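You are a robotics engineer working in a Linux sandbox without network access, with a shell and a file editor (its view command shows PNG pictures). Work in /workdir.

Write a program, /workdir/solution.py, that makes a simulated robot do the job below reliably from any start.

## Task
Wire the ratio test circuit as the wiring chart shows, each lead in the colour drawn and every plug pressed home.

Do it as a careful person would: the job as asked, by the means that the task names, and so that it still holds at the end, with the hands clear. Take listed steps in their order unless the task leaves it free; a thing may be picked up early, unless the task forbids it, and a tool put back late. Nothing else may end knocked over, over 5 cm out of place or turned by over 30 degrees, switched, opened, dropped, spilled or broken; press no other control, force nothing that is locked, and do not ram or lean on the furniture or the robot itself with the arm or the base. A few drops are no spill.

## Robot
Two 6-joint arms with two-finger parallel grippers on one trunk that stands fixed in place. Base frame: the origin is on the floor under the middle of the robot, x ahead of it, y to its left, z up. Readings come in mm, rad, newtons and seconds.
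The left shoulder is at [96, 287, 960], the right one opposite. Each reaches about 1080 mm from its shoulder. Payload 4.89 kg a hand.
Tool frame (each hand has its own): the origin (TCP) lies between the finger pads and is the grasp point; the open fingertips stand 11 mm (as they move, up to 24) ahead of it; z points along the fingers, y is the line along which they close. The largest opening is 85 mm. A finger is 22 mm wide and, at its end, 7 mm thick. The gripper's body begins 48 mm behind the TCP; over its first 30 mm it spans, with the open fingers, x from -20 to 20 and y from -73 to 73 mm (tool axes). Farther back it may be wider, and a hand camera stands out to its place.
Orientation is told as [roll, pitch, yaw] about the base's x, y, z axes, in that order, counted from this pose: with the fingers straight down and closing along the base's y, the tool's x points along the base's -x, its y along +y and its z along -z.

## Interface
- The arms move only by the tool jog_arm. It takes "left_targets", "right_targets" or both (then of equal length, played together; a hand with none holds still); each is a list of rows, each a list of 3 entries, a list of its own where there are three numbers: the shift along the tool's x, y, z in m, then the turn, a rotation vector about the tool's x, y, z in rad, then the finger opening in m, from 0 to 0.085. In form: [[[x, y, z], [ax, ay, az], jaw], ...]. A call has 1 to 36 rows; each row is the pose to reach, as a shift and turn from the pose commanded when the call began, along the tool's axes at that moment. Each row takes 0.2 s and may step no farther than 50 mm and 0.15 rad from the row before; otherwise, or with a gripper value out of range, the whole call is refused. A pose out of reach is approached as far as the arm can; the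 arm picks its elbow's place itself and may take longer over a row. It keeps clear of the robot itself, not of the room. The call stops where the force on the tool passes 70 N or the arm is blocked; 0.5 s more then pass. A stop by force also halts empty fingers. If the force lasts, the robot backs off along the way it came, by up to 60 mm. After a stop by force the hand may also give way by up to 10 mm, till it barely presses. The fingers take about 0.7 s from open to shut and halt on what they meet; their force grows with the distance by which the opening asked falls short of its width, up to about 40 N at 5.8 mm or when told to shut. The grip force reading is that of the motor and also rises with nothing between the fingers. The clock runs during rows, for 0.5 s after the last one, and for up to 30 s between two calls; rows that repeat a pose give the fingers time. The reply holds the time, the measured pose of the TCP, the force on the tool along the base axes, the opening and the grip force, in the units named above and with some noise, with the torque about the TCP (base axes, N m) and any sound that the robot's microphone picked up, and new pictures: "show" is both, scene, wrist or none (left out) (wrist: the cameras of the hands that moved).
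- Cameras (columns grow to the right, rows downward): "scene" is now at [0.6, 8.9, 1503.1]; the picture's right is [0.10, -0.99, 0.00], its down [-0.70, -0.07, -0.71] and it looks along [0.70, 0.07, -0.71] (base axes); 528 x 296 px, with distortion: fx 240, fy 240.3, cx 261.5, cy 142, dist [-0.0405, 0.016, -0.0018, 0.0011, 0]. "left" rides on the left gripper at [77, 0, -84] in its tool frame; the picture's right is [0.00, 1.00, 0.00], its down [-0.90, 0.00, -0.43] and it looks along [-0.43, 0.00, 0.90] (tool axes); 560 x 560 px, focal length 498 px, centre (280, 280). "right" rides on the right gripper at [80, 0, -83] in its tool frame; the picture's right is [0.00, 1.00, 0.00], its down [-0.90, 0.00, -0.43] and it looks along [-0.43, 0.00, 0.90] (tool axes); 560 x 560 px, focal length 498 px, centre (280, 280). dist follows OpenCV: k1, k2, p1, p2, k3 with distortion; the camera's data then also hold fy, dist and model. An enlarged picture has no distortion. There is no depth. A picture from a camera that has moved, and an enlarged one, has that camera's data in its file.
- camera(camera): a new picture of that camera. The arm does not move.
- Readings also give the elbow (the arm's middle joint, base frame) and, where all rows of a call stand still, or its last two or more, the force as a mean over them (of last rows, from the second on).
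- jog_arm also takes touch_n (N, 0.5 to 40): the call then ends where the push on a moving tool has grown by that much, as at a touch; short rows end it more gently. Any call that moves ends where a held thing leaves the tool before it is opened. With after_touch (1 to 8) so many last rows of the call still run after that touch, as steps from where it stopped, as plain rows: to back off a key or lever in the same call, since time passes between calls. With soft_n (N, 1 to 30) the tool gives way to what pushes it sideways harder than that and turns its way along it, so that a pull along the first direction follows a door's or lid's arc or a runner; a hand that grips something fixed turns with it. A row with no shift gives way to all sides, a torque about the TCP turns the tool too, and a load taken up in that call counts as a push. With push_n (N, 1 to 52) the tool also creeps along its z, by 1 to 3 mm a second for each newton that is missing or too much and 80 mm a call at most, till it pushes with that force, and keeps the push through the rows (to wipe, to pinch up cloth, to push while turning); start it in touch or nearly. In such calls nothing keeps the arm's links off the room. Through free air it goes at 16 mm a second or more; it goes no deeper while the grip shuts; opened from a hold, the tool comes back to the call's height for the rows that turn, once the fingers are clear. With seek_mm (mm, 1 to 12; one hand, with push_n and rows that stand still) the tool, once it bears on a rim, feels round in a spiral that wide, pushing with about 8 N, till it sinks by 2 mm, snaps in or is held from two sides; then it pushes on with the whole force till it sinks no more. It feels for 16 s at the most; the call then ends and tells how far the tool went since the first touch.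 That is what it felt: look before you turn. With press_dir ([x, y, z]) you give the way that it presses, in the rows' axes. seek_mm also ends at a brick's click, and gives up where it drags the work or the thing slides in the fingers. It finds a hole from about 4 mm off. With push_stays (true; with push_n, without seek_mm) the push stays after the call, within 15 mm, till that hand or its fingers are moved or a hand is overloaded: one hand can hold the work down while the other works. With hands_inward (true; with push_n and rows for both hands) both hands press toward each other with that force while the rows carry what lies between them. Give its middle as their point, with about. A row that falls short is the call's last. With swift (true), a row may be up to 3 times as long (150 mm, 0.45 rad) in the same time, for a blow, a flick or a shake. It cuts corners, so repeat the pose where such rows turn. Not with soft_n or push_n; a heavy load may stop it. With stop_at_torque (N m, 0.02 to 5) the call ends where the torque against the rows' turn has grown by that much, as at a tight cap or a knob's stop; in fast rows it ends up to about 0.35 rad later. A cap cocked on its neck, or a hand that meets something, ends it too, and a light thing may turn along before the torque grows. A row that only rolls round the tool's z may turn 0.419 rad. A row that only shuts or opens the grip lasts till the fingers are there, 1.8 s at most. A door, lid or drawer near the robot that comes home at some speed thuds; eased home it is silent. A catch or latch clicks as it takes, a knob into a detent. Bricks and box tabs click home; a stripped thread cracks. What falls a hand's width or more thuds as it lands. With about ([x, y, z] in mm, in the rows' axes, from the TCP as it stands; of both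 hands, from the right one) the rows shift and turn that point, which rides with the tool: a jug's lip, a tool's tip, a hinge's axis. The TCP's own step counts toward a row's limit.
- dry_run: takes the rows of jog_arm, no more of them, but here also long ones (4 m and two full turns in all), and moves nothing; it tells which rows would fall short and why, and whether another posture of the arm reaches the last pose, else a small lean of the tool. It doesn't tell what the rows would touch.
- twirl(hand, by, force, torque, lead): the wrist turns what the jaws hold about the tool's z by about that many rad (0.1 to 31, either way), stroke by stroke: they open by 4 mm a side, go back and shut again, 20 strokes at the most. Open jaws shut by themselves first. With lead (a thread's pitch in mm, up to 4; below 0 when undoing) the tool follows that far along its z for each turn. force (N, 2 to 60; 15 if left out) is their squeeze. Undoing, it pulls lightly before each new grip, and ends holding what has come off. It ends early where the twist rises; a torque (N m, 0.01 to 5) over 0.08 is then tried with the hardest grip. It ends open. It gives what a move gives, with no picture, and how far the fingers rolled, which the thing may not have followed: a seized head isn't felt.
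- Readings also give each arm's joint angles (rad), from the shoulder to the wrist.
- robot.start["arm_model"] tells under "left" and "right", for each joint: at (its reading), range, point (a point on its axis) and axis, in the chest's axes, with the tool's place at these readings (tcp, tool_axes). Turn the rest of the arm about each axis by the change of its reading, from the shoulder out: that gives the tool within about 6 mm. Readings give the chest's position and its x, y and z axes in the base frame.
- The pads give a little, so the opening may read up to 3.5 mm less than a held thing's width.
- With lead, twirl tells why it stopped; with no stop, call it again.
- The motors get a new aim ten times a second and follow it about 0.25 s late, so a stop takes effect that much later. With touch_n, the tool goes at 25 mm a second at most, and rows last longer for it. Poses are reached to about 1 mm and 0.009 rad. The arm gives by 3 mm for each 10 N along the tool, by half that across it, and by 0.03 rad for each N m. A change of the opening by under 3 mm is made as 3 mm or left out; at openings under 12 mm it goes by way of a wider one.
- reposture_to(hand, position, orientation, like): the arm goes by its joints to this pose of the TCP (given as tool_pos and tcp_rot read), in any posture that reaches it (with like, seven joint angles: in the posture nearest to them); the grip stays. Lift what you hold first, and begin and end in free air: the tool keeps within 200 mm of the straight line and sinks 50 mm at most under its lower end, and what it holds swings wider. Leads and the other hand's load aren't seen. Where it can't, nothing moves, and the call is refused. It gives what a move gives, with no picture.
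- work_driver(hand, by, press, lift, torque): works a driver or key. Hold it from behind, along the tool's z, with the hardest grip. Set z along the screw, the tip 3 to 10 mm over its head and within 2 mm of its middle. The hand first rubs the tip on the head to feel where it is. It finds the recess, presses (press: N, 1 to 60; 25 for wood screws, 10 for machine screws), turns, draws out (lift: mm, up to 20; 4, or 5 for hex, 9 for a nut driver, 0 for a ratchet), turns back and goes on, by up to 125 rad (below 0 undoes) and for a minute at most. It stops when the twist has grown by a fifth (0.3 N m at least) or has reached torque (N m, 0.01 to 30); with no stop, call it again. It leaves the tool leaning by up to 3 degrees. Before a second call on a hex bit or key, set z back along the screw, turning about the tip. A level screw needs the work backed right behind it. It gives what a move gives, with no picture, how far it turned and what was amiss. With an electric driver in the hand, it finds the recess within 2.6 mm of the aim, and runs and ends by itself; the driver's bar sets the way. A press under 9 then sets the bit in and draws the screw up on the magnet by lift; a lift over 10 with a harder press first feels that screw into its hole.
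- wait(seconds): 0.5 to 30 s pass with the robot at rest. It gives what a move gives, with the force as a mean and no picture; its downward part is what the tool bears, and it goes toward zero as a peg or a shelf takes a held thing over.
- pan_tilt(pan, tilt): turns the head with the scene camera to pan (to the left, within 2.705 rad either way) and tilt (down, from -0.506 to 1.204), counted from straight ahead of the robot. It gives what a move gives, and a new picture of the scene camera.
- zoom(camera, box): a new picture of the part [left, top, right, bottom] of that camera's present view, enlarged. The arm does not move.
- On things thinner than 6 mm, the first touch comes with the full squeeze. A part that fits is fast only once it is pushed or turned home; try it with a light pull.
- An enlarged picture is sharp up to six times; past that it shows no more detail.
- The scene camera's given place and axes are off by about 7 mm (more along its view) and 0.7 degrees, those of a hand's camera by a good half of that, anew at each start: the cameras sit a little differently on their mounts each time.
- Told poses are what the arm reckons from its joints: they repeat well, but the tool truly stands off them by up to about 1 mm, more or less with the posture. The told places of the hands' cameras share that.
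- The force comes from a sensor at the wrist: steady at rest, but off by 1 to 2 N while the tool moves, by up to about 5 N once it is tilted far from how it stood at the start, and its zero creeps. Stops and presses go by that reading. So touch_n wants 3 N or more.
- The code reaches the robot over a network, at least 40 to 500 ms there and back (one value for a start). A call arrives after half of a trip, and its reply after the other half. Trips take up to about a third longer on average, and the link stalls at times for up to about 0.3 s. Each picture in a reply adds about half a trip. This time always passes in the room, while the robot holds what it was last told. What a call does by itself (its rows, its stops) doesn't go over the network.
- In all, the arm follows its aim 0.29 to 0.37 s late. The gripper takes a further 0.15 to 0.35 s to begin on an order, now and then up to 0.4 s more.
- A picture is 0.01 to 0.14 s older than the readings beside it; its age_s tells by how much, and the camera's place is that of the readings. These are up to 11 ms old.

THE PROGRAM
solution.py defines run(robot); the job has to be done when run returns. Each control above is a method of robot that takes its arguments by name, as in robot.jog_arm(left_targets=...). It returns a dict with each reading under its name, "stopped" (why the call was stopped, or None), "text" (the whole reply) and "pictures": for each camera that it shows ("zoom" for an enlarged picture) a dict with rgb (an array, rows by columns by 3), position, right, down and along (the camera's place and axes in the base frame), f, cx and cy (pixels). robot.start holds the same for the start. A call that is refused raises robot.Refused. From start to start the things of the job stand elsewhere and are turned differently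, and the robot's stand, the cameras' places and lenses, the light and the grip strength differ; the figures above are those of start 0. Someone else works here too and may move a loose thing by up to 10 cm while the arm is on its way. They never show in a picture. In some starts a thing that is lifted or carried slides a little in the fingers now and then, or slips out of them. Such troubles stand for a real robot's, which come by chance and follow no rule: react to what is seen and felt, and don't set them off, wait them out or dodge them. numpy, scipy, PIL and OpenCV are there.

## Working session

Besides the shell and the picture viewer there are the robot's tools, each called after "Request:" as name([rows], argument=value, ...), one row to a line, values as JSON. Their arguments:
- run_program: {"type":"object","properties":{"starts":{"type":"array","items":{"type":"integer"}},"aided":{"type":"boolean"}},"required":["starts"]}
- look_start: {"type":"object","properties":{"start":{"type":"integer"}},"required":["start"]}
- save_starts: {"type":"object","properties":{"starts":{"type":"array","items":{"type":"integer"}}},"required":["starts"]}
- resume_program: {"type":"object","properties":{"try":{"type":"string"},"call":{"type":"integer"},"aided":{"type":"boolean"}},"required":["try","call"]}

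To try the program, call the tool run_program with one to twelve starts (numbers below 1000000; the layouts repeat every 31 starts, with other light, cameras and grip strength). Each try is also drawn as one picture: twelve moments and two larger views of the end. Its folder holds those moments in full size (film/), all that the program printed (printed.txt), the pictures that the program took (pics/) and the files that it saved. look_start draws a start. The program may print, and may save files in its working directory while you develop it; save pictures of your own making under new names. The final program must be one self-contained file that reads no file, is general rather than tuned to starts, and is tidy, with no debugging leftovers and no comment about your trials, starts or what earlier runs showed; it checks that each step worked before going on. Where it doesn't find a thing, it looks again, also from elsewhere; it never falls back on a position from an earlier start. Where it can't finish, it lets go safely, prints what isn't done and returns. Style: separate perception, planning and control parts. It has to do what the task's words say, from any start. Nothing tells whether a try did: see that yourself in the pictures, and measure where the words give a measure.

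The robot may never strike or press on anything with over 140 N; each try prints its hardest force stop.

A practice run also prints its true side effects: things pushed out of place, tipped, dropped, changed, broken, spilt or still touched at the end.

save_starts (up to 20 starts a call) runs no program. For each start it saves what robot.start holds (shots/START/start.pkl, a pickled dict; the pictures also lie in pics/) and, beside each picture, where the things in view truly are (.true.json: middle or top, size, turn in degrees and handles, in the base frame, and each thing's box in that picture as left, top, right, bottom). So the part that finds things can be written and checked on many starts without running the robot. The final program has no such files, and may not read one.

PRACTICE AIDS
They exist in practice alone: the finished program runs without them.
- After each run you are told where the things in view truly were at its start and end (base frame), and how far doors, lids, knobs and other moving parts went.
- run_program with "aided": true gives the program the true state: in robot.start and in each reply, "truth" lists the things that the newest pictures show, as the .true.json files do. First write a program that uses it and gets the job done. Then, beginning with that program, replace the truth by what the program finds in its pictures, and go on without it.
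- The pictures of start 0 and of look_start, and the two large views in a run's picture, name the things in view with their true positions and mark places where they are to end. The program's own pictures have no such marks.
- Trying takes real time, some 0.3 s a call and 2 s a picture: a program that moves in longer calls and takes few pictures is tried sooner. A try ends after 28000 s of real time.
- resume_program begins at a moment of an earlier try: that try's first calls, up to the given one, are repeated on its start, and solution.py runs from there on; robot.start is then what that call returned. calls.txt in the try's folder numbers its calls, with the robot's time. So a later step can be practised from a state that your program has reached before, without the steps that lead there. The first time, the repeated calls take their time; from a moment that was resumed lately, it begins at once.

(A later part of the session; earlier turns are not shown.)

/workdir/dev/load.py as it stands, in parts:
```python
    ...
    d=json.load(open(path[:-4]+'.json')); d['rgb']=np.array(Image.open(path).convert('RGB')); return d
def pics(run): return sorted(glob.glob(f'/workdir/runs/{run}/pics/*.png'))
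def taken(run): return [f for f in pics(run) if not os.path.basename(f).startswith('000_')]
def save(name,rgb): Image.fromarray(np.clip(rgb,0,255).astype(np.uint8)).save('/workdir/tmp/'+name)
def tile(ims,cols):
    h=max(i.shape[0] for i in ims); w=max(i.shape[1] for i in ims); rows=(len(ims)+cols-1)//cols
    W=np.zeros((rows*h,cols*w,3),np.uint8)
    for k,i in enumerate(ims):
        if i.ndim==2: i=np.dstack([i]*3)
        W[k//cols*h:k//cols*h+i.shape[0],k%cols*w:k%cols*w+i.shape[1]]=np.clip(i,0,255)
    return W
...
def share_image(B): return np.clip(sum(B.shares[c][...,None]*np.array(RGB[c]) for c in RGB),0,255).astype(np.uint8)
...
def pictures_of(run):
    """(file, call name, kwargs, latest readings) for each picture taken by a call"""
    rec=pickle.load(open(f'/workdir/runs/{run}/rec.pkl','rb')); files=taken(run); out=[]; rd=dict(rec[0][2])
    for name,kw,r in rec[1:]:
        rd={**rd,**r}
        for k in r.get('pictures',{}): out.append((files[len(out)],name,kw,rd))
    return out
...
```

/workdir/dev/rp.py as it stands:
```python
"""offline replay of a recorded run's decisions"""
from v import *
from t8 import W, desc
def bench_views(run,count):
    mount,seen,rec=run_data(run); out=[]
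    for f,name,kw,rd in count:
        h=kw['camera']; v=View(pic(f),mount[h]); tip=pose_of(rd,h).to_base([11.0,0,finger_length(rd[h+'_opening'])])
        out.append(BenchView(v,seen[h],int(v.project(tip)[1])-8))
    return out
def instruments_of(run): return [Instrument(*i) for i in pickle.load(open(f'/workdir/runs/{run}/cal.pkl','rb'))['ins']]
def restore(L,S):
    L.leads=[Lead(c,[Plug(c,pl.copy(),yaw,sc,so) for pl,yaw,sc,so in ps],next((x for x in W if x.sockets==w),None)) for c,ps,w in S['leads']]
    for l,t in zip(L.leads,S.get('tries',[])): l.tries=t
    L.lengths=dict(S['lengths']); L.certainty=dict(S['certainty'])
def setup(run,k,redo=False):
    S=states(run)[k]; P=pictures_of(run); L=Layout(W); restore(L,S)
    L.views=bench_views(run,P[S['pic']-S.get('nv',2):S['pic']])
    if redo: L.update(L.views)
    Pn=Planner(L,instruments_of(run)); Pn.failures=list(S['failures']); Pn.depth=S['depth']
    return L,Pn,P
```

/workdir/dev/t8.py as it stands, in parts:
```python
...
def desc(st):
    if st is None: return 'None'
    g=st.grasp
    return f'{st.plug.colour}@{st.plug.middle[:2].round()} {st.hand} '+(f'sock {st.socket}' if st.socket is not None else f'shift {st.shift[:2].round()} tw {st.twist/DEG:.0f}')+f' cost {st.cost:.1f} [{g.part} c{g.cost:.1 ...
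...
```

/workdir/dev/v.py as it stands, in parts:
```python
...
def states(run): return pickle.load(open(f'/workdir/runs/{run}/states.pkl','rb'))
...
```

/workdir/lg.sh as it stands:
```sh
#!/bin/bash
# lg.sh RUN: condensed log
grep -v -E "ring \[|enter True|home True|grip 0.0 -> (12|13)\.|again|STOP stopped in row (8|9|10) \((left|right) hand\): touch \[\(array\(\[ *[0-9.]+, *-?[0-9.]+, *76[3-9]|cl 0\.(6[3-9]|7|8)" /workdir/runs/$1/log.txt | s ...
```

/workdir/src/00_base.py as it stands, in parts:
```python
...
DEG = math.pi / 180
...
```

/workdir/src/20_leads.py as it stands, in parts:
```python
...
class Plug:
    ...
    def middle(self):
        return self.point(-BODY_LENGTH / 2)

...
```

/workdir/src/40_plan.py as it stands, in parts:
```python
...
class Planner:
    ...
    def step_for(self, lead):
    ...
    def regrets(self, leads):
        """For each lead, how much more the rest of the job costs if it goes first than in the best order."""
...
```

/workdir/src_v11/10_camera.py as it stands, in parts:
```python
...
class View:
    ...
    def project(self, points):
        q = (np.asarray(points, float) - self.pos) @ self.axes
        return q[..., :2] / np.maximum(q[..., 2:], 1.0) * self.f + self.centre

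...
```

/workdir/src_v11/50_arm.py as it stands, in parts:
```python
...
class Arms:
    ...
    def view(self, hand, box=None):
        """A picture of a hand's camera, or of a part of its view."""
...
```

View /workdir/tmp/v.png

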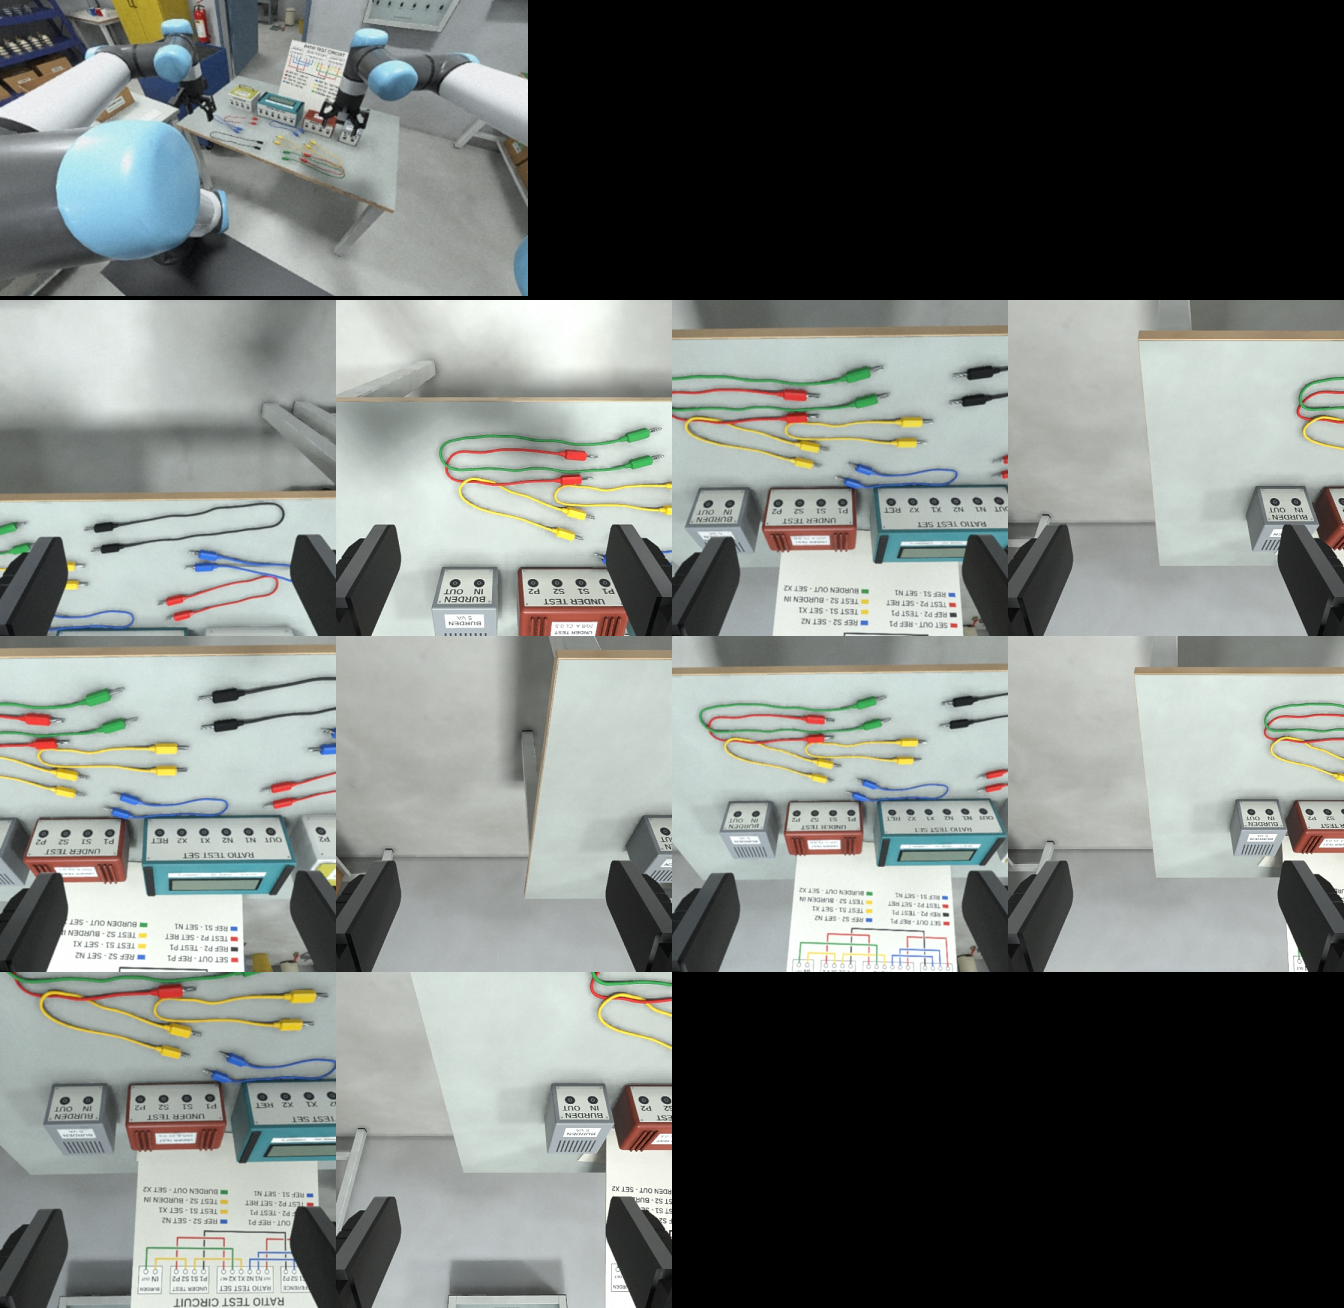

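```bash
cd /workdir && ./lg.sh 014_start16 > tmp/l16.txt; grep -n "STEP" tmp/l16.txt | sed -n 1,45p | cut -c1-175; grep ">>" tmp/l16.txt | sed 's/^\[[^]]*\] //' | sed 's/[0-9]\.[0-9] mm//' | sort | uniq -c | sort -rn | head -8
```

```text
1:[27 p18] STEP 0 yellow@[792. -41.] right sock 14 cost 0.6 [body c0.0 x-18 o24 t10 y85 z27] 0.4s try 0 n 0 16 {'yel': 66, 'blu': 69}
3:[46 p22] STEP 1 yellow@[ 797. -162.] right sock 12 cost 2.0 [body c2.0 x-18 o24 t10 y70 z27] 0.1s try 0 n 1 16 {}
5:[65 p26] STEP 2 red@[789. 251.] left sock 0 cost 0.7 [body c0.0 x-18 o24 t10 y-95 z27] 0.1s try 0 n 2 16 {}
7:[85 p30] STEP 3 red@[ 740. -130.] right sock 13 cost 0.5 [body c0.0 x-18 o24 t10 y108 z27] 0.9s try 0 n 3 16 {}
9:[104 p34] STEP 4 red@[711. -43.] left sock 9 cost 0.0 [body c0.0 x-18 o24 t10 y69 z27] 0.7s try 0 n 4 16 {'red': 65}
11:[124 p38] STEP 5 green@[599. -15.] right sock 15 cost 0.6 [body c0.0 x-18 o24 t10 y87 z27] 0.7s try 0 n 5 16 {}
13:[143 p42] STEP 6 green@[643. -21.] left sock 8 cost 0.0 [body c0.0 x-18 o24 t10 y79 z27] 0.9s try 0 n 6 16 {}
15:[162 p46] STEP 7 yellow@[704. 206.] left sock 11 cost 0.7 [body c0.0 x-18 o24 t10 y95 z27] 1.0s try 0 n 7 16 {}
17:[181 p50] STEP 8 yellow@[739. 84.] left sock 7 cost 0.0 [body c0.0 x-18 o24 t10 y93 z27] 0.5s try 0 n 8 16 {}
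19:[201 p54] STEP 9 black@[605. 130.] left sock 10 cost 0.6 [body c0.0 x-18 o24 t10 y-103 z27] 0.8s try 0 n 9 16 {}
21:[221 p58] STEP 10 black@[719. 125.] left sock 3 cost 0.0 [body c0.0 x-18 o24 t10 y4 z27] 1.0s try 0 n 10 16 {}
23:[241 p62] STEP 11 blue@[692. 299.] left sock 1 cost 0.3 [body c0.0 x-18 o24 t10 y-84 z27] 1.9s try 0 n 11 16 {}
25:[261 p66] STEP 12 blue@[731. 331.] left sock 5 cost 0.0 [body c0.0 x-18 o24 t10 y-94 z27] 0.7s try 0 n 12 16 {}
27:[281 p70] STEP 13 blue@[775. 89.] left shift [-22. 12.] tw 0 cost 12.4 [cord c1.0 x-57 arc20 o16 t4 y-31 z25 sl14] 1.4s try 0 n 13 16 {}
29:[296 p73] STEP 14 red@[816. 259.] left shift [-126. 34.] tw 0 cost 18.5 [body c6.9 x-23 o18 t0 r-22 y99 z29 sl16] 0.5s try 0 n 13 16 {}
31:[310 p76] STEP 15 red@[671. 281.] left sock 4 cost 0.0 [body c0.0 x-18 o24 t10 y-116 z27] 0.0s try 1 n 13 16 {}
34:[330 p80] STEP 16 blue@[768. 101.] left sock 2 cost 29.6 [body c2.2 x-18 o20 t10 y-78 z27] 0.0s try 1 n 14 16 {}
36:[349 p84] STEP 17 blue@[803. 131.] left shift [-61. 35.] tw 0 cost 18.6 [cord c1.6 x-151 arc150 o16 t4 y-61 z25 sl25] 0.6s try 0 n 15 16 {}
42:[365 p87] STEP 18 blue@[803. 130.] left shift [-82. 22.] tw 0 cost 19.5 [cord c1.9 x-155 arc150 o16 t4 y-61 z25 sl26] 0.8s try 1 n 15 16 {}
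48:[381 p90] STEP 19 blue@[803. 134.] left shift [-82. 22.] tw 0 cost 19.3 [cord c2.5 x-148 arc130 o16 t12 y-59 z26 sl20] 0.8s try 2 n 15 16 {}
54:[397 p93] STEP 20 blue@[803. 134.] left shift [-82. 22.] tw 0 cost 18.9 [cord c1.9 x-153 arc140 o16 t4 y-58 z25 sl20] 0.5s try 3 n 15 16 {}
60:[413 p96] STEP 21 blue@[803. 133.] left shift [-82. 22.] tw 0 cost 19.9 [cord c3.0 x-156 arc140 o12 t4 y-56 z25 sl20] 1.0s try 4 n 15 16 {}
66:[429 p99] STEP 22 blue@[803. 134.] left shift [-82. 22.] tw 0 cost 19.4 [cord c2.6 x-148 arc130 o16 t12 y-60 z26 sl20] 0.9s try 5 n 15 16 {}
69:[441 p102] STEP 23 blue@[803. 134.] left shift [-82. 22.] tw 0 cost 19.3 [cord c2.5 x-155 arc140 o16 t4 y-58 z25 sl20] 1.2s try 6 n 15 16 {}
75:[457 p105] STEP 24 blue@[802. 133.] left shift [-82. 22.] tw 0 cost 19.7 [cord c2.8 x-155 arc140 o12 t4 y-56 z25 sl20] 1.0s try 7 n 15 16 {}
78:[469 p108] STEP 25 blue@[802. 134.] left shift [-82. 22.] tw 0 cost 19.8 [cord c2.9 x-156 arc140 o12 t4 y-58 z25 sl20] 1.3s try 8 n 15 16 {}
81:[481 p111] STEP 26 blue@[803. 133.] left shift [-82. 22.] tw 0 cost 19.6 [cord c2.7 x-155 arc140 o12 t4 y-56 z25] 1.1s try 9 n 15 16 {}
84:[493 p114] STEP 27 blue@[802. 134.] left shift [-82. 22.] tw 0 cost 19.3 [cord c2.4 x-154 arc140 o16 t4 y-58 z25] 0.8s try 10 n 15 16 {}
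87:[505 p117] STEP 28 blue@[803. 133.] left shift [-82. 22.] tw 0 cost 19.3 [cord c2.5 x-148 arc130 o16 t12 y-59 z26] 1.1s try 11 n 15 16 {}
90:[517 p120] STEP 29 blue@[803. 134.] left shift [-82. 22.] tw 0 cost 19.3 [cord c2.5 x-147 arc130 o16 t12 y-60 z26 sl19] 0.9s try 12 n 15 16 {}
93:[529 p123] STEP 30 blue@[802. 134.] left shift [-82. 22.] tw 0 cost 18.8 [cord c1.9 x-153 arc140 o16 t4 y-58 z25 sl19] 0.9s try 13 n 15 16 {}
96:[541 p126] STEP 31 blue@[803. 134.] left shift [-82. 22.] tw 0 cost 19.3 [cord c2.4 x-155 arc140 o16 t4 y-58 z25 sl20] 0.5s try 14 n 15 16 {}
99:[553 p129] STEP 32 blue@[803. 134.] left shift [-82. 22.] tw 0 cost 19.3 [cord c2.4 x-155 arc140 o16 t4 y-58 z25 sl20] 1.0s try 15 n 15 16 {}
102:[565 p132] STEP 33 blue@[803. 133.] left shift [-82. 22.] tw 0 cost 19.3 [cord c2.5 x-148 arc130 o16 t12 y-58 z26 sl20] 1.1s try 16 n 15 16 {}
105:[577 p135] STEP 34 blue@[803. 134.] left shift [-82. 22.] tw 0 cost 20.6 [cord c3.8 x-144 arc130 o16 t22 y-62 z27 sl20] 1.0s try 17 n 15 16 {}
108:[589 p138] STEP 35 blue@[803. 134.] left shift [-82. 22.] tw 0 cost 19.2 [cord c2.5 x-148 arc130 o16 t12 y-58 z26 sl20] 1.2s try 18 n 15 16 {}
112:[601 p141] STEP 36 blue@[802. 133.] left shift [-82. 22.] tw 0 cost 19.0 [cord c2.2 x-155 arc140 o16 t4 y-57 z25 sl20] 1.2s try 19 n 15 16 {}
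115:[613 p144] STEP 37 blue@[802. 134.] left shift [-82. 22.] tw 0 cost 18.9 [cord c2.0 x-154 arc140 o16 t4 y-57 z25 sl20] 1.3s try 20 n 15 16 {}
118:[625 p147] STEP 38 blue@[803. 134.] left shift [-82. 22.] tw 0 cost 19.3 [cord c2.5 x-147 arc130 o16 t12 y-58 z26] 1.4s try 21 n 15 16 {}
122:[637 p150] STEP 39 blue@[803. 133.] left shift [-82. 22.] tw 0 cost 19.0 [cord c2.1 x-155 arc140 o16 t4 y-58 z25] 1.4s try 22 n 15 16 {}
125:[649 p153] STEP 40 blue@[803. 134.] left shift [-82. 22.] tw 0 cost 19.6 [cord c2.7 x-155 arc140 o12 t4 y-55 z25] 0.9s try 23 n 15 16 {}
128:[661 p156] STEP 41 blue@[803. 134.] left shift [-82. 22.] tw 0 cost 19.7 [cord c2.9 x-156 arc140 o12 t4 y-59 z25 sl20] 0.9s try 24 n 15 16 {}
131:[673 p159] STEP 42 blue@[802. 134.] left shift [-82. 22.] tw 0 cost 18.9 [cord c2.0 x-153 arc140 o16 t4 y-58 z25 sl19] 0.9s try 25 n 15 16 {}
134:[685 p162] STEP 43 blue@[803. 134.] left shift [-82. 22.] tw 0 cost 19.7 [cord c2.8 x-155 arc140 o12 t4 y-58 z25 sl20] 0.9s try 26 n 15 16 {}
138:[697 p165] STEP 44 blue@[803. 134.] left shift [-82. 22.] tw 0 cost 18.9 [cord c2.0 x-154 arc140 o16 t4 y-57 z25 sl20] 0.6s try 27 n 15 16 {}
     96 >> blue plug: the fingers shut to 
      7 >> blue plug: it is caught on something
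      1 >> yellow IN 8
      1 >> yellow IN 15
      1 >> yellow IN 13
      1 >> yellow IN 12
      1 >> red IN 5
      1 >> red IN 14
```

```bash
cd /workdir && sed -n '36,47p;66,68p' tmp/l16.txt | cut -c1-175; cd dev; python3 v.py 014_start16 -c 2 -z 1.0 s16 s17 p85 p100
```

```text
[349 p84] STEP 17 blue@[803. 131.] left shift [-61. 35.] tw 0 cost 18.6 [cord c1.6 x-151 arc150 o16 t4 y-61 z25 sl25] 0.6s try 0 n 15 16 {}
[356 p85] grip 0.0 -> 2.1
[357 p85] STOP row 4 (left hand): touch [(([779.4, 277.6, 773.4]), ([ 2.4, -4.3, 1. ]), 2.1)]
[358 p85] STOP row 2 (left hand): touch [(([779.8, 278.7, 773.3]), ([ 4.1, -6.8, 0.4]), 2.1)]
[359 p85] STOP row 2 (left hand): touch [(([779.3, 279.3, 773.4]), ([ 5.1, -7. , 0.9]), 2.1)]
[359 p85] >> blue plug: it is caught on something
[365 p87] STEP 18 blue@[803. 130.] left shift [-82. 22.] tw 0 cost 19.5 [cord c1.9 x-155 arc150 o16 t4 y-61 z25 sl26] 0.8s try 1 n 15 16 {}
[372 p88] grip 0.0 -> 1.7
[373 p88] STOP row 6 (left hand): touch [(([784.2, 269.7, 799.1]), ([ 1.9, -2.8, -2. ]), 1.7)]
[374 p88] STOP row 2 (left hand): touch [(([783.8, 268.6, 803.6]), ([ 4.3, -5.4, -4. ]), 1.7)]
[375 p88] STOP row 2 (left hand): touch [(([784.6, 268.2, 806.3]), ([ 5.3, -5.9, -5.5]), 1.7)]
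[375 p88] >> blue plug: it is caught on something
[429 p99] STEP 22 blue@[803. 134.] left shift [-82. 22.] tw 0 cost 19.4 [cord c2.6 x-148 arc130 o16 t12 y-60 z26 sl20] 0.9s try 5 n 15 16 {}
[436 p100] grip 0.0 -> 0.4
[437 p100] >> blue plug: the fingers shut to 0.4 mm
```

View /workdir/tmp/v.png

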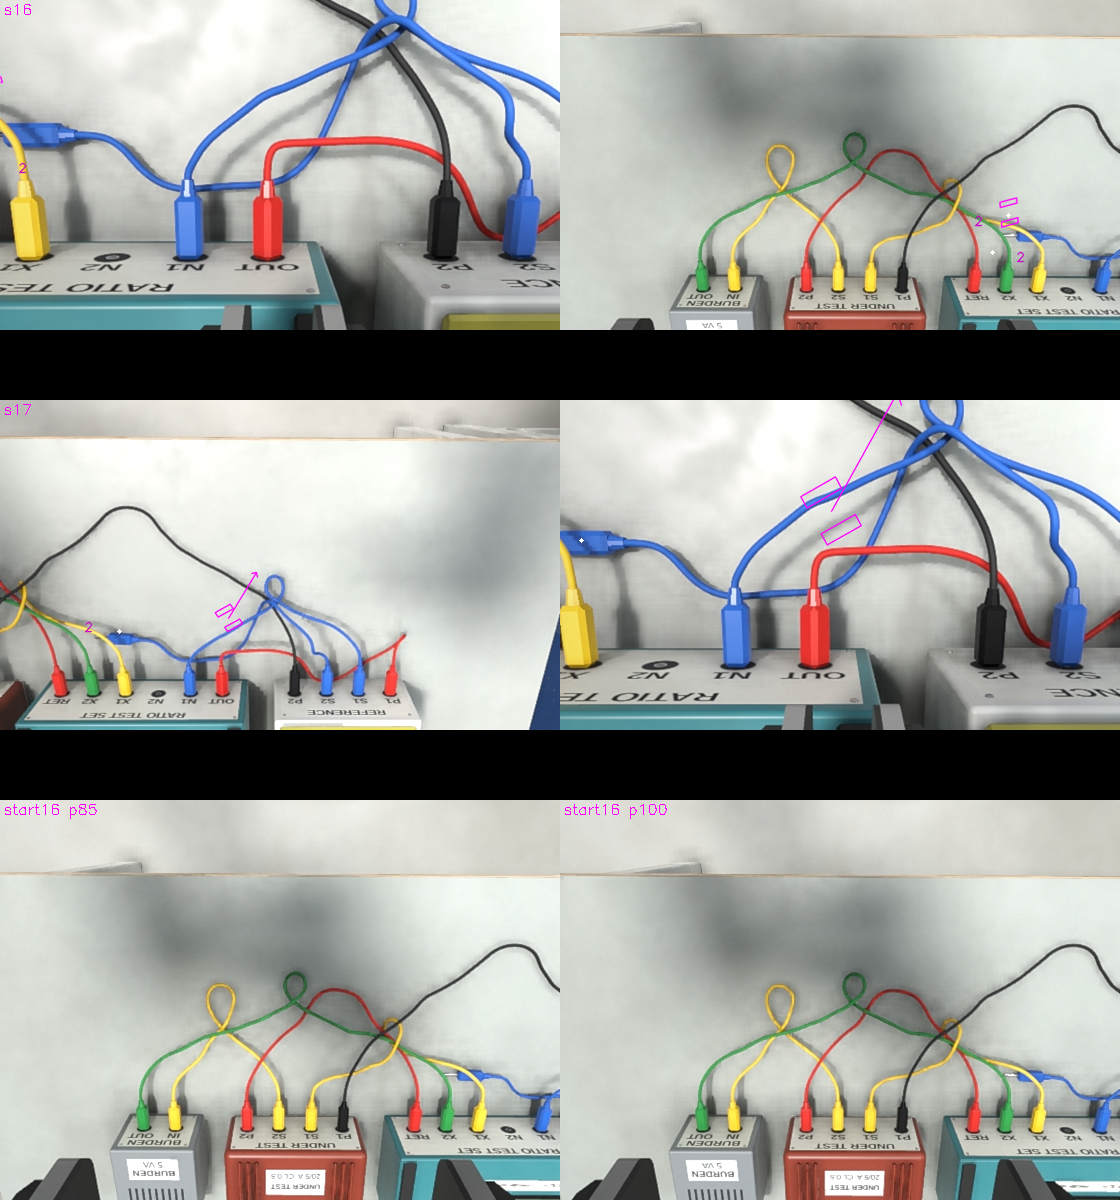

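```bash
cd /workdir/dev && python3 - <<'E'
s=open('load.py').read()
s=s.replace("def pics(run): return sorted(glob.glob(f'/workdir/runs/{run}/pics/*.png'))","def pics(run): return sorted(glob.glob(f'/workdir/runs/{run}/pics/*.png'),key=lambda f:(int(os.path.basename(f).split('_')[0]),f))")
open('load.py','w').write(s)
E
cat top.py | head -30; python3 top.py 2 014_start16 0 3 5 7 9 13 16 17; cat t18.py
```

```text
"""top.py cols RUN steps...: bench seen from above (robot at the bottom), 1 px = 1.5 mm"""
from rp import *
def top(run,k,res=1.5):
    S=states(run); P=pictures_of(run)
    if k<0: views=bench_views(run,[p for p in P if p[1]=='camera'][-2:])
    else: views=bench_views(run,P[S[k]['pic']-S[k].get('nv',2):][:2])
    X,Y=np.meshgrid(np.arange(900,540,-res),np.arange(560,-560,-res),indexing='ij')
    pts=np.dstack([X,Y,0*X+745]); ims=[]
    for v in views:
        px=v.view.project(pts).astype(np.float32)
        ims.append(cv2.remap(v.view.rgb,px[...,0],px[...,1],cv2.INTER_LINEAR))
    mid=np.mean([v.view.pos[1] for v in views])
    im=np.where((Y>mid)[...,None],ims[0],ims[1]).astype(np.uint8).copy()
    to=lambda p:(int((560-p[1])/res),int((900-p[0])/res))
    for n,s in enumerate(all_sockets(instruments_of(run))): cv2.putText(im,str(n),(to(s)[0]-5,12),0,0.4,(255,0,255),1)
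    if k>=0 and S[k]['step']:
        st=S[k]['step']; cv2.circle(im,to(st['place']),9,(255,0,255),1)
        end=st['place']+st['shift'] if st['shift'] is not None else all_sockets(instruments_of(run))[st['socket']]
        cv2.line(im,to(st['place']),to(end),(255,0,255),1)
    cv2.putText(im,f'{run} s{k}',(3,im.shape[0]-4),0,0.45,(255,0,255),1)
    return im
if __name__=='__main__':
    ims=[]
    for a in sys.argv[2:]:
        if '_start' in a: run=a
        else: ims.append(top(run,int(a)))
    save('v.png',tile(ims,int(sys.argv[1])))
"""planned orders for the known layouts"""
from t8 import *
def layout(s):
    mounts,ins,V,P=data7(s); c=f'/workdir/tmp/lay7_{s}.pkl'; L=Layout(W); L.views=[BenchView(V[h],ins,345) for h in HANDS]
    if not os.path.exists(c):
        L.update(L.views); pickle.dump(([(l.colour,[(p.place,p.yaw) for p in l.plugs]) for l in L.leads],L.lengths),open(c,'wb'))
    ls,L.lengths=pickle.load(open(c,'rb')); L.leads=[Lead(c,[Plug(c,*p) for p in ps]) for c,ps in ls]
    return L,ins
for s in map(int,sys.argv[1:]):
    L,ins=layout(s); Pn=Planner(L,ins); out=[]; t=time.time(); first=desc(Pn.next_step()); t=time.time()-t
    while True:
        leads=[l for l in L.leads if len(l.seated)<2]
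        if not leads: break
        r=Pn.regrets(leads); l=leads[int(np.argmin(np.array(r)+[0.001*min(Pn.gap(p.middle) for p in x.plugs) for x in leads]))]
        wired=[x.wire for x in L.leads if x.wire]
        opts=[(c+sum(Pn.hindrance(w,pl)@(1,.5,.8) for w in wired)+0.3*max(0,60-Pn.gap(p.middle)),k,'f' if p.place[0]<l.twin(p).place[0] else 'n') for p in l.plugs for k in Pn.free_sockets(l) for c,pl in [Pn.outlook(l,p,k)]]
        c,k,f=min(opts); out.append(f'{l.colour[:3]}{k}{f}:{c:.0f}')
        l.wire=Pn.wire_for(l)
        for p,k in zip(l.plugs,l.wire.sockets): p.socket=k
    print(s,' '.join(out),'|',first[:50],f'{t:.1f}s')
```

View /workdir/tmp/v.png

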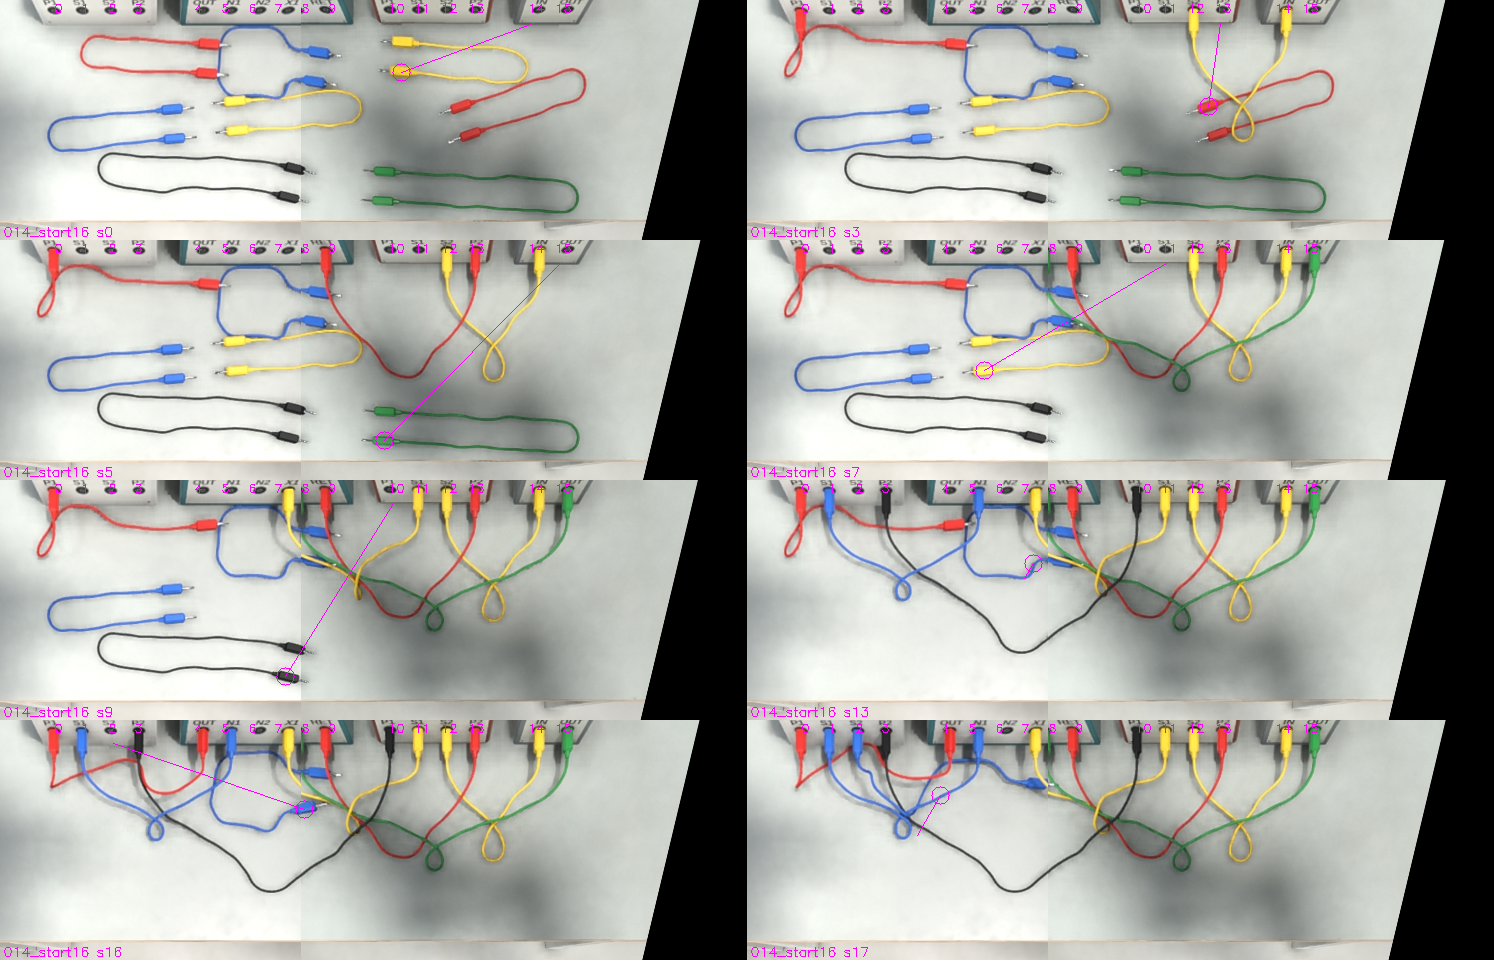

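```bash
cd /workdir/dev && cat > t21.py <<'E'
from rp import *
run=sys.argv[1]
for k in map(int,sys.argv[2:]):
    L,Pn,P=setup(run,k)
    leads=[l for l in L.leads if l.plugs and len(l.seated)<2]
    print('step',k)
    for l,r in zip(leads,Pn.regrets(leads)):
        print('  ',l.colour,[ (p.middle[:2].round(),round(p.yaw/DEG),round(p.score,2)) for p in l.loose],f'regret {r:.1f}',desc(Pn.step_for(l))[:120])
E
python3 t21.py 014_start16 0 3 5; python3 - <<'E'
from rp import *
run='014_start16'; S=states(run); P=pictures_of(run)
ims=[]
for k in (0,5):
    V=bench_views(run,P[S[k]['pic']-2:S[k]['pic']])
    for B in V:
        c=B.view.project(np.array([795,95,746.])).astype(int)
        for im in (B.view.rgb,share_image(B)):
            x0=max(c[0]-60,0); ims.append(cv2.resize(im[c[1]-45:c[1]+45,x0:x0+110],None,fx=3,fy=3,interpolation=cv2.INTER_CUBIC))
save('v.png',tile(ims,4))
E
```

```text
step 0
   red [(array([ 698., -145.]), 110, np.float32(0.98)), (array([ 740., -130.]), 108, np.float32(0.97))] regret 22.1 red@[ 740. -130.] right sock 13 cost 0.5 [body c0.0 x-18 arc0 o24 t10 r0 y108 z27 sl0]
   blue [(array([692., 299.]), -84, np.float32(0.98)), (array([735., 303.]), -84, np.float32(0.97))] regret 18.9 blue@[692. 299.] left sock 1 cost 0.3 [body c0.0 x-18 arc0 o24 t10 r0 y-84 z27 sl0]
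   blue [(array([776.,  87.]), -97, np.float32(0.96)), (array([820.,  81.]), -99, np.float32(0.96))] regret 27.0 blue@[776.  87.] left sock 2 cost 4.7 [body c3.9 x-18 arc0 o24 t10 r0 y-97 z30 sl0]
   black [(array([647., 119.]), -103, np.float32(0.95)), (array([605., 129.]), -103, np.float32(0.95))] regret 61.3 black@[605. 129.] left sock 10 cost 0.6 [body c0.0 x-18 arc0 o24 t10 r0 y-103 z27 sl0]
   yellow [(array([792., -41.]), 85, np.float32(0.95)), (array([836., -44.]), 85, np.float32(0.93))] regret 0.0 yellow@[792. -41.] right sock 14 cost 0.6 [body c0.0 x-18 arc0 o24 t10 r0 y85 z27 sl0]
   red [(array([789., 251.]), -93, np.float32(0.97)), (array([833., 247.]), -94, np.float32(0.94))] regret 0.0 red@[789. 251.] left sock 0 cost 0.7 [body c0.0 x-18 arc0 o24 t10 r0 y-93 z27 sl0]
   yellow [(array([747., 210.]), 95, np.float32(0.8)), (array([704., 206.]), 96, np.float32(0.69))] regret 46.2 yellow@[704. 206.] left sock 11 cost 0.7 [body c0.0 x-18 arc0 o24 t10 r0 y96 z27 sl0]
   green [(array([643., -17.]), 87, np.float32(0.99)), (array([599., -14.]), 87, np.float32(0.98))] regret 47.7 green@[599. -14.] right sock 15 cost 0.6 [body c0.0 x-18 arc0 o24 t10 r0 y87 z27 sl0]
step 3
   red [(array([ 740., -130.]), 108, np.float32(0.98)), (array([ 698., -145.]), 108, np.float32(0.96))] regret 12.2 red@[ 740. -130.] right sock 13 cost 0.5 [body c0.0 x-18 arc0 o24 t10 r0 y108 z27 sl0]
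   blue [(array([692., 299.]), -84, np.float32(0.98)), (array([735., 303.]), -86, np.float32(0.97))] regret 27.7 blue@[692. 299.] left sock 1 cost 0.3 [body c0.0 x-18 arc0 o24 t10 r0 y-84 z27 sl0]
   blue [(array([777.,  86.]), -97, np.float32(0.96)), (array([820.,  80.]), -99, np.float32(0.95))] regret 31.8 blue@[777.  86.] left sock 2 cost 4.7 [body c3.9 x-18 arc0 o24 t10 r0 y-97 z30 sl0]
   black [(array([647., 119.]), -103, np.float32(0.95)), (array([605., 130.]), -103, np.float32(0.95))] regret 37.0 black@[605. 130.] left sock 10 cost 0.6 [body c0.0 x-18 arc0 o24 t10 r0 y-103 z27 sl0]
   red [(array([833., 248.]), -93, np.float32(0.94))] regret 0.0 None
   yellow [(array([747., 210.]), 95, np.float32(0.88)), (array([703., 206.]), 96, np.float32(0.77))] regret 21.7 yellow@[703. 206.] left sock 11 cost 0.7 [body c0.0 x-18 arc0 o24 t10 r0 y96 z27 sl0]
   green [(array([643., -17.]), 86, np.float32(0.99)), (array([599., -15.]), 87, np.float32(0.99))] regret 36.3 green@[599. -15.] right sock 15 cost 0.6 [body c0.0 x-18 arc0 o24 t10 r0 y87 z27 sl0]
step 5
   blue [(array([692., 300.]), -84, np.float32(0.98)), (array([735., 303.]), -84, np.float32(0.97))] regret 27.7 blue@[692. 300.] left sock 1 cost 0.3 [body c0.0 x-18 arc0 o24 t10 r0 y-84 z27 sl0]
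   blue [(array([777.,  87.]), -97, np.float32(0.96)), (array([821.,  83.]), -99, np.float32(0.74))] regret 28.9 blue@[777.  87.] left sock 2 cost 4.7 [body c3.9 x-18 arc0 o24 t10 r0 y-97 z30 sl0]
   black [(array([647., 119.]), -103, np.float32(0.95)), (array([604., 130.]), -103, np.float32(0.95))] regret 36.9 black@[604. 130.] left sock 10 cost 0.6 [body c0.0 x-18 arc0 o24 t10 r0 y-103 z27 sl0]
   red [(array([833., 248.]), -93, np.float32(0.94))] regret 0.0 None
   yellow [(array([747., 210.]), 96, np.float32(0.86)), (array([704., 206.]), 95, np.float32(0.74))] regret 20.5 yellow@[704. 206.] left sock 11 cost 0.7 [body c0.0 x-18 arc0 o24 t10 r0 y95 z27 sl0]
   green [(array([643., -17.]), 87, np.float32(0.99)), (array([599., -15.]), 87, np.float32(0.99))] regret 18.9 green@[599. -15.] right sock 15 cost 0.6 [body c0.0 x-18 arc0 o24 t10 r0 y87 z27 sl0]
```

View /workdir/tmp/v.png

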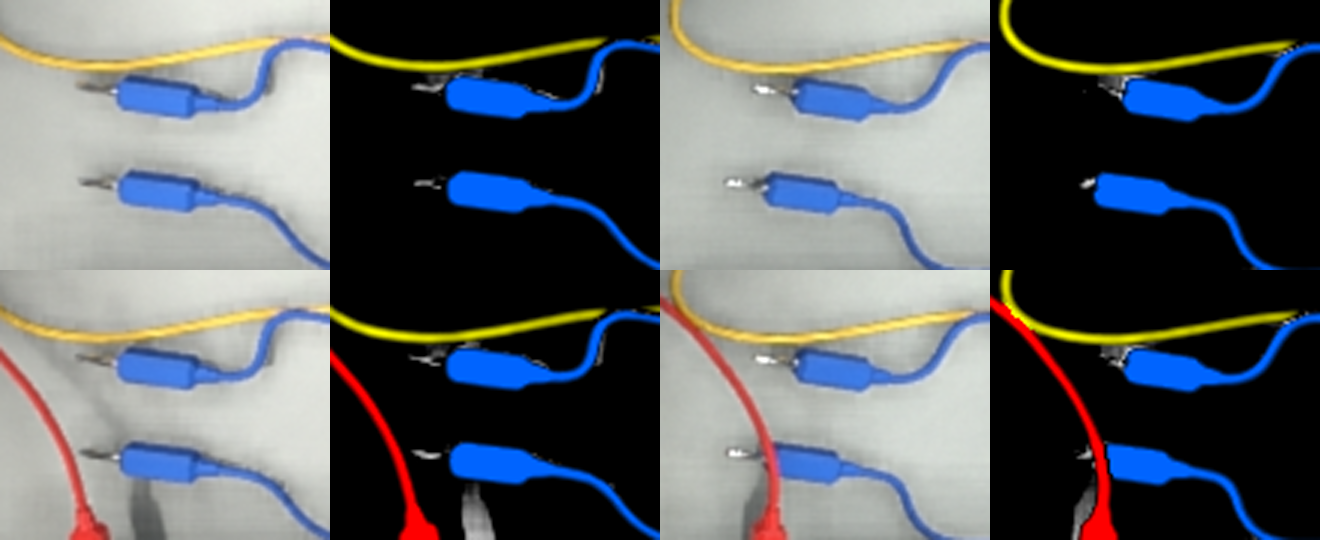

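```bash
cd /workdir && cat tr.sh; ./tr.sh 014_start12 014_start13 014_start15 014_start17 014_start18 2>&1 | cut -c1-185
```

```text
#!/bin/bash
# tr.sh RUN...: only the troubles of runs
for r in "$@"; do echo == $r; /workdir/lg.sh $r | grep -v -E " IN |sock [0-9]+ cost [0-9.]+ \[body c[0-3]\.|END|hold .* cl 0\.(5[7-9]|6)" | sed -E 's/ [0-9.]+s try/ try/; s/ n [0-9]+ 16 \{\}//' | cut -c1-140; done
== 014_start12
[318 p78] STEP 15 green@[702. -70.] right shift [-39. 10.] tw 0 cost 12.0 [end c3.0 x13 o22 t0 y79 z26] try 0
[324 p79] grip 0.0 -> 4.0
== 014_start13
[46 p22] STEP 1 red@[827. 274.] left shift [-39. 39.] tw 0 cost 15.2 [body c4.4 x-16 o18 t0 r22 y-94 z29] try 0
[48 p23] >> red plug: there is no room for the fingers
[51 p25] STEP 2 red@[827. 274.] left shift [-39. 39.] tw 0 cost 23.1 [body c12.4 x-16 o18 t0 r22 y-94 z29] try 1
[53 p26] >> red plug: there is no room for the fingers
[56 p28] STEP 3 yellow@[ 776. -143.] right sock 14 cost 6.2 [body c4.6 x-18 o24 t10 y114 z30] try 0
[94 p36] STEP 5 red@[827. 274.] left shift [-39. 39.] tw 0 cost 15.2 [body c4.4 x-16 o18 t0 r22 y-96 z29] try 2
[96 p37] >> red plug: there is no room for the fingers
[99 p39] STEP 6 red@[827. 274.] left shift [-39. 39.] tw 0 cost 23.1 [body c12.4 x-16 o18 t0 r22 y-96 z29] try 3
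[101 p40] >> red plug: there is no room for the fingers
[104 p42] STEP 7 red@[828. 275.] left shift [-35. 20.] tw 0 cost 38.2 [cord c2.9 x-241 arc240 o16 t22 y-11 z27] try 4
[111 p43] grip 0.0 -> 2.7
[273 p77] STEP 16 green@[739. -59.] right shift [-28. -48.] tw 0 cost 14.1 [cord c1.9 x-70 arc30 o16 t4 y78 z25 sl32] try 0
[278 p78] STOP row 9 (right hand): touch [(([ 728.8, -114. , 765. ]), ([-0.1, -0.8, 1.9]), 15.9)]
[280 p78] grip 0.0 -> 3.3
== 014_start15
[115 p40] STEP 4 yellow@[ 772. -126.] right sock 14 cost 5.3 [body c4.8 x-18 o24 t10 y97 z30] try 0 n 4 15 {}
[214 p65] STOP row 4 (left hand): the held thing left the tool [(([749.5, 49.3, 832.6]), ([-0.2, -1.2, 1.6]), 0.0)]
[214 p65] >> yellow plug: it slipped out
[357 p105] STEP 15 blue@[705. 354.] left sock 1 cost 13.0 [body c4.3 x-18 o24 t10 y-81 z30] try 0 n 14 15 {}
[380 p111] STEP 16 blue@[840. 436.] left shift [-60. 60.] tw 0 cost 16.8 [cord c1.7 x-113 arc100 o16 t4 y-67 z25 sl63] try 0 n 15 15 {}
[387 p112] grip 0.0 -> 3.2
[397 p115] >> blue plug: there is no room for the fingers
[400 p117] STEP 18 blue@[794. 414.] left shift [ 0. 100.] tw 0 cost 15.4 [cord c1.2 x-108 arc70 o16 t4 y-42 z25 sl60] try 2
[405 p118] STOP row 9 (left hand): touch [(([720.1, 472. , 765. ]), ([ 0.2, -0.6, 1. ]), 16.4)]
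[407 p118] grip 0.0 -> 3.2
== 014_start17
[36 p20] hold [-16.1 0.3 5.9] tilt -5.2 cl 0.41 exp [-17.7 0. 23.6]
[36 p20] >> yellow plug: it can't be made out between the fingers
[102 p34] STEP 4 blue@[690. 210.] left sock 1 cost 6.8 [body c6.8 x-21 o22 t10 r-12 y-46 z29 sl28] try 0
== 014_start18
[84 p30] STEP 3 blue@[671. 302.] left shift [39. 39.] tw 0 cost 15.6 [cord c1.2 x-116 arc90 o16 t4 y42 z24] try 0
[89 p31] STOP row 9 (left hand): touch [(([701.4, 404. , 764.3]), ([ 0.6, -0.6, -0.1]), 16.0)]
[91 p31] grip 0.0 -> 2.8
[128 p39] >> yellow plug: it sits badly in the fingers
[131 p39] STOP row 5 (right hand): touch [(([786.8, -62.6, 772.6]), ([1.1, 0.3, 1.2]), 13.2)]
[132 p39] STOP row 1 (right hand): touch [(([786.4, -62.7, 772.7]), ([1.3, 0.2, 1.4]), 13.2)]
[175 p49] STEP 8 blue@[821. 98.] left sock 6 cost 5.8 [body c5.2 x-21 o22 t10 r12 y-53 z29] try 0
[181 p50] grip 0.0 -> 14.0
[184 p51] hold [-21.3 -0.8 28.9] tilt 9.5 cl 0.52 exp [-20.5 -0. 27.2]
[184 p51] >> blue plug: it can't be made out between the fingers
```

```bash
cd /workdir && grep -n -B1 -A1 "sits badly" runs/014_start18/log.txt | cut -c1-160; cd dev; python3 v.py -c 3 -z 0.8 014_start17 p20 014_start18 p39 p51
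```

```text
40-[128 t298 p39]    hold [-18.2   0.4  22.4] tilt -2.6 cl 0.67 exp [-17.7  -0.   25.5]
41:[128 t298 p39] >> yellow plug: it sits badly in the fingers
42-[131 t310 p39]    STOP stopped in row 5 (right hand): touch [(array([786.8, -62.6, 772.6]), array([1.1, 0.3, 1.2]), 13.2)]
```

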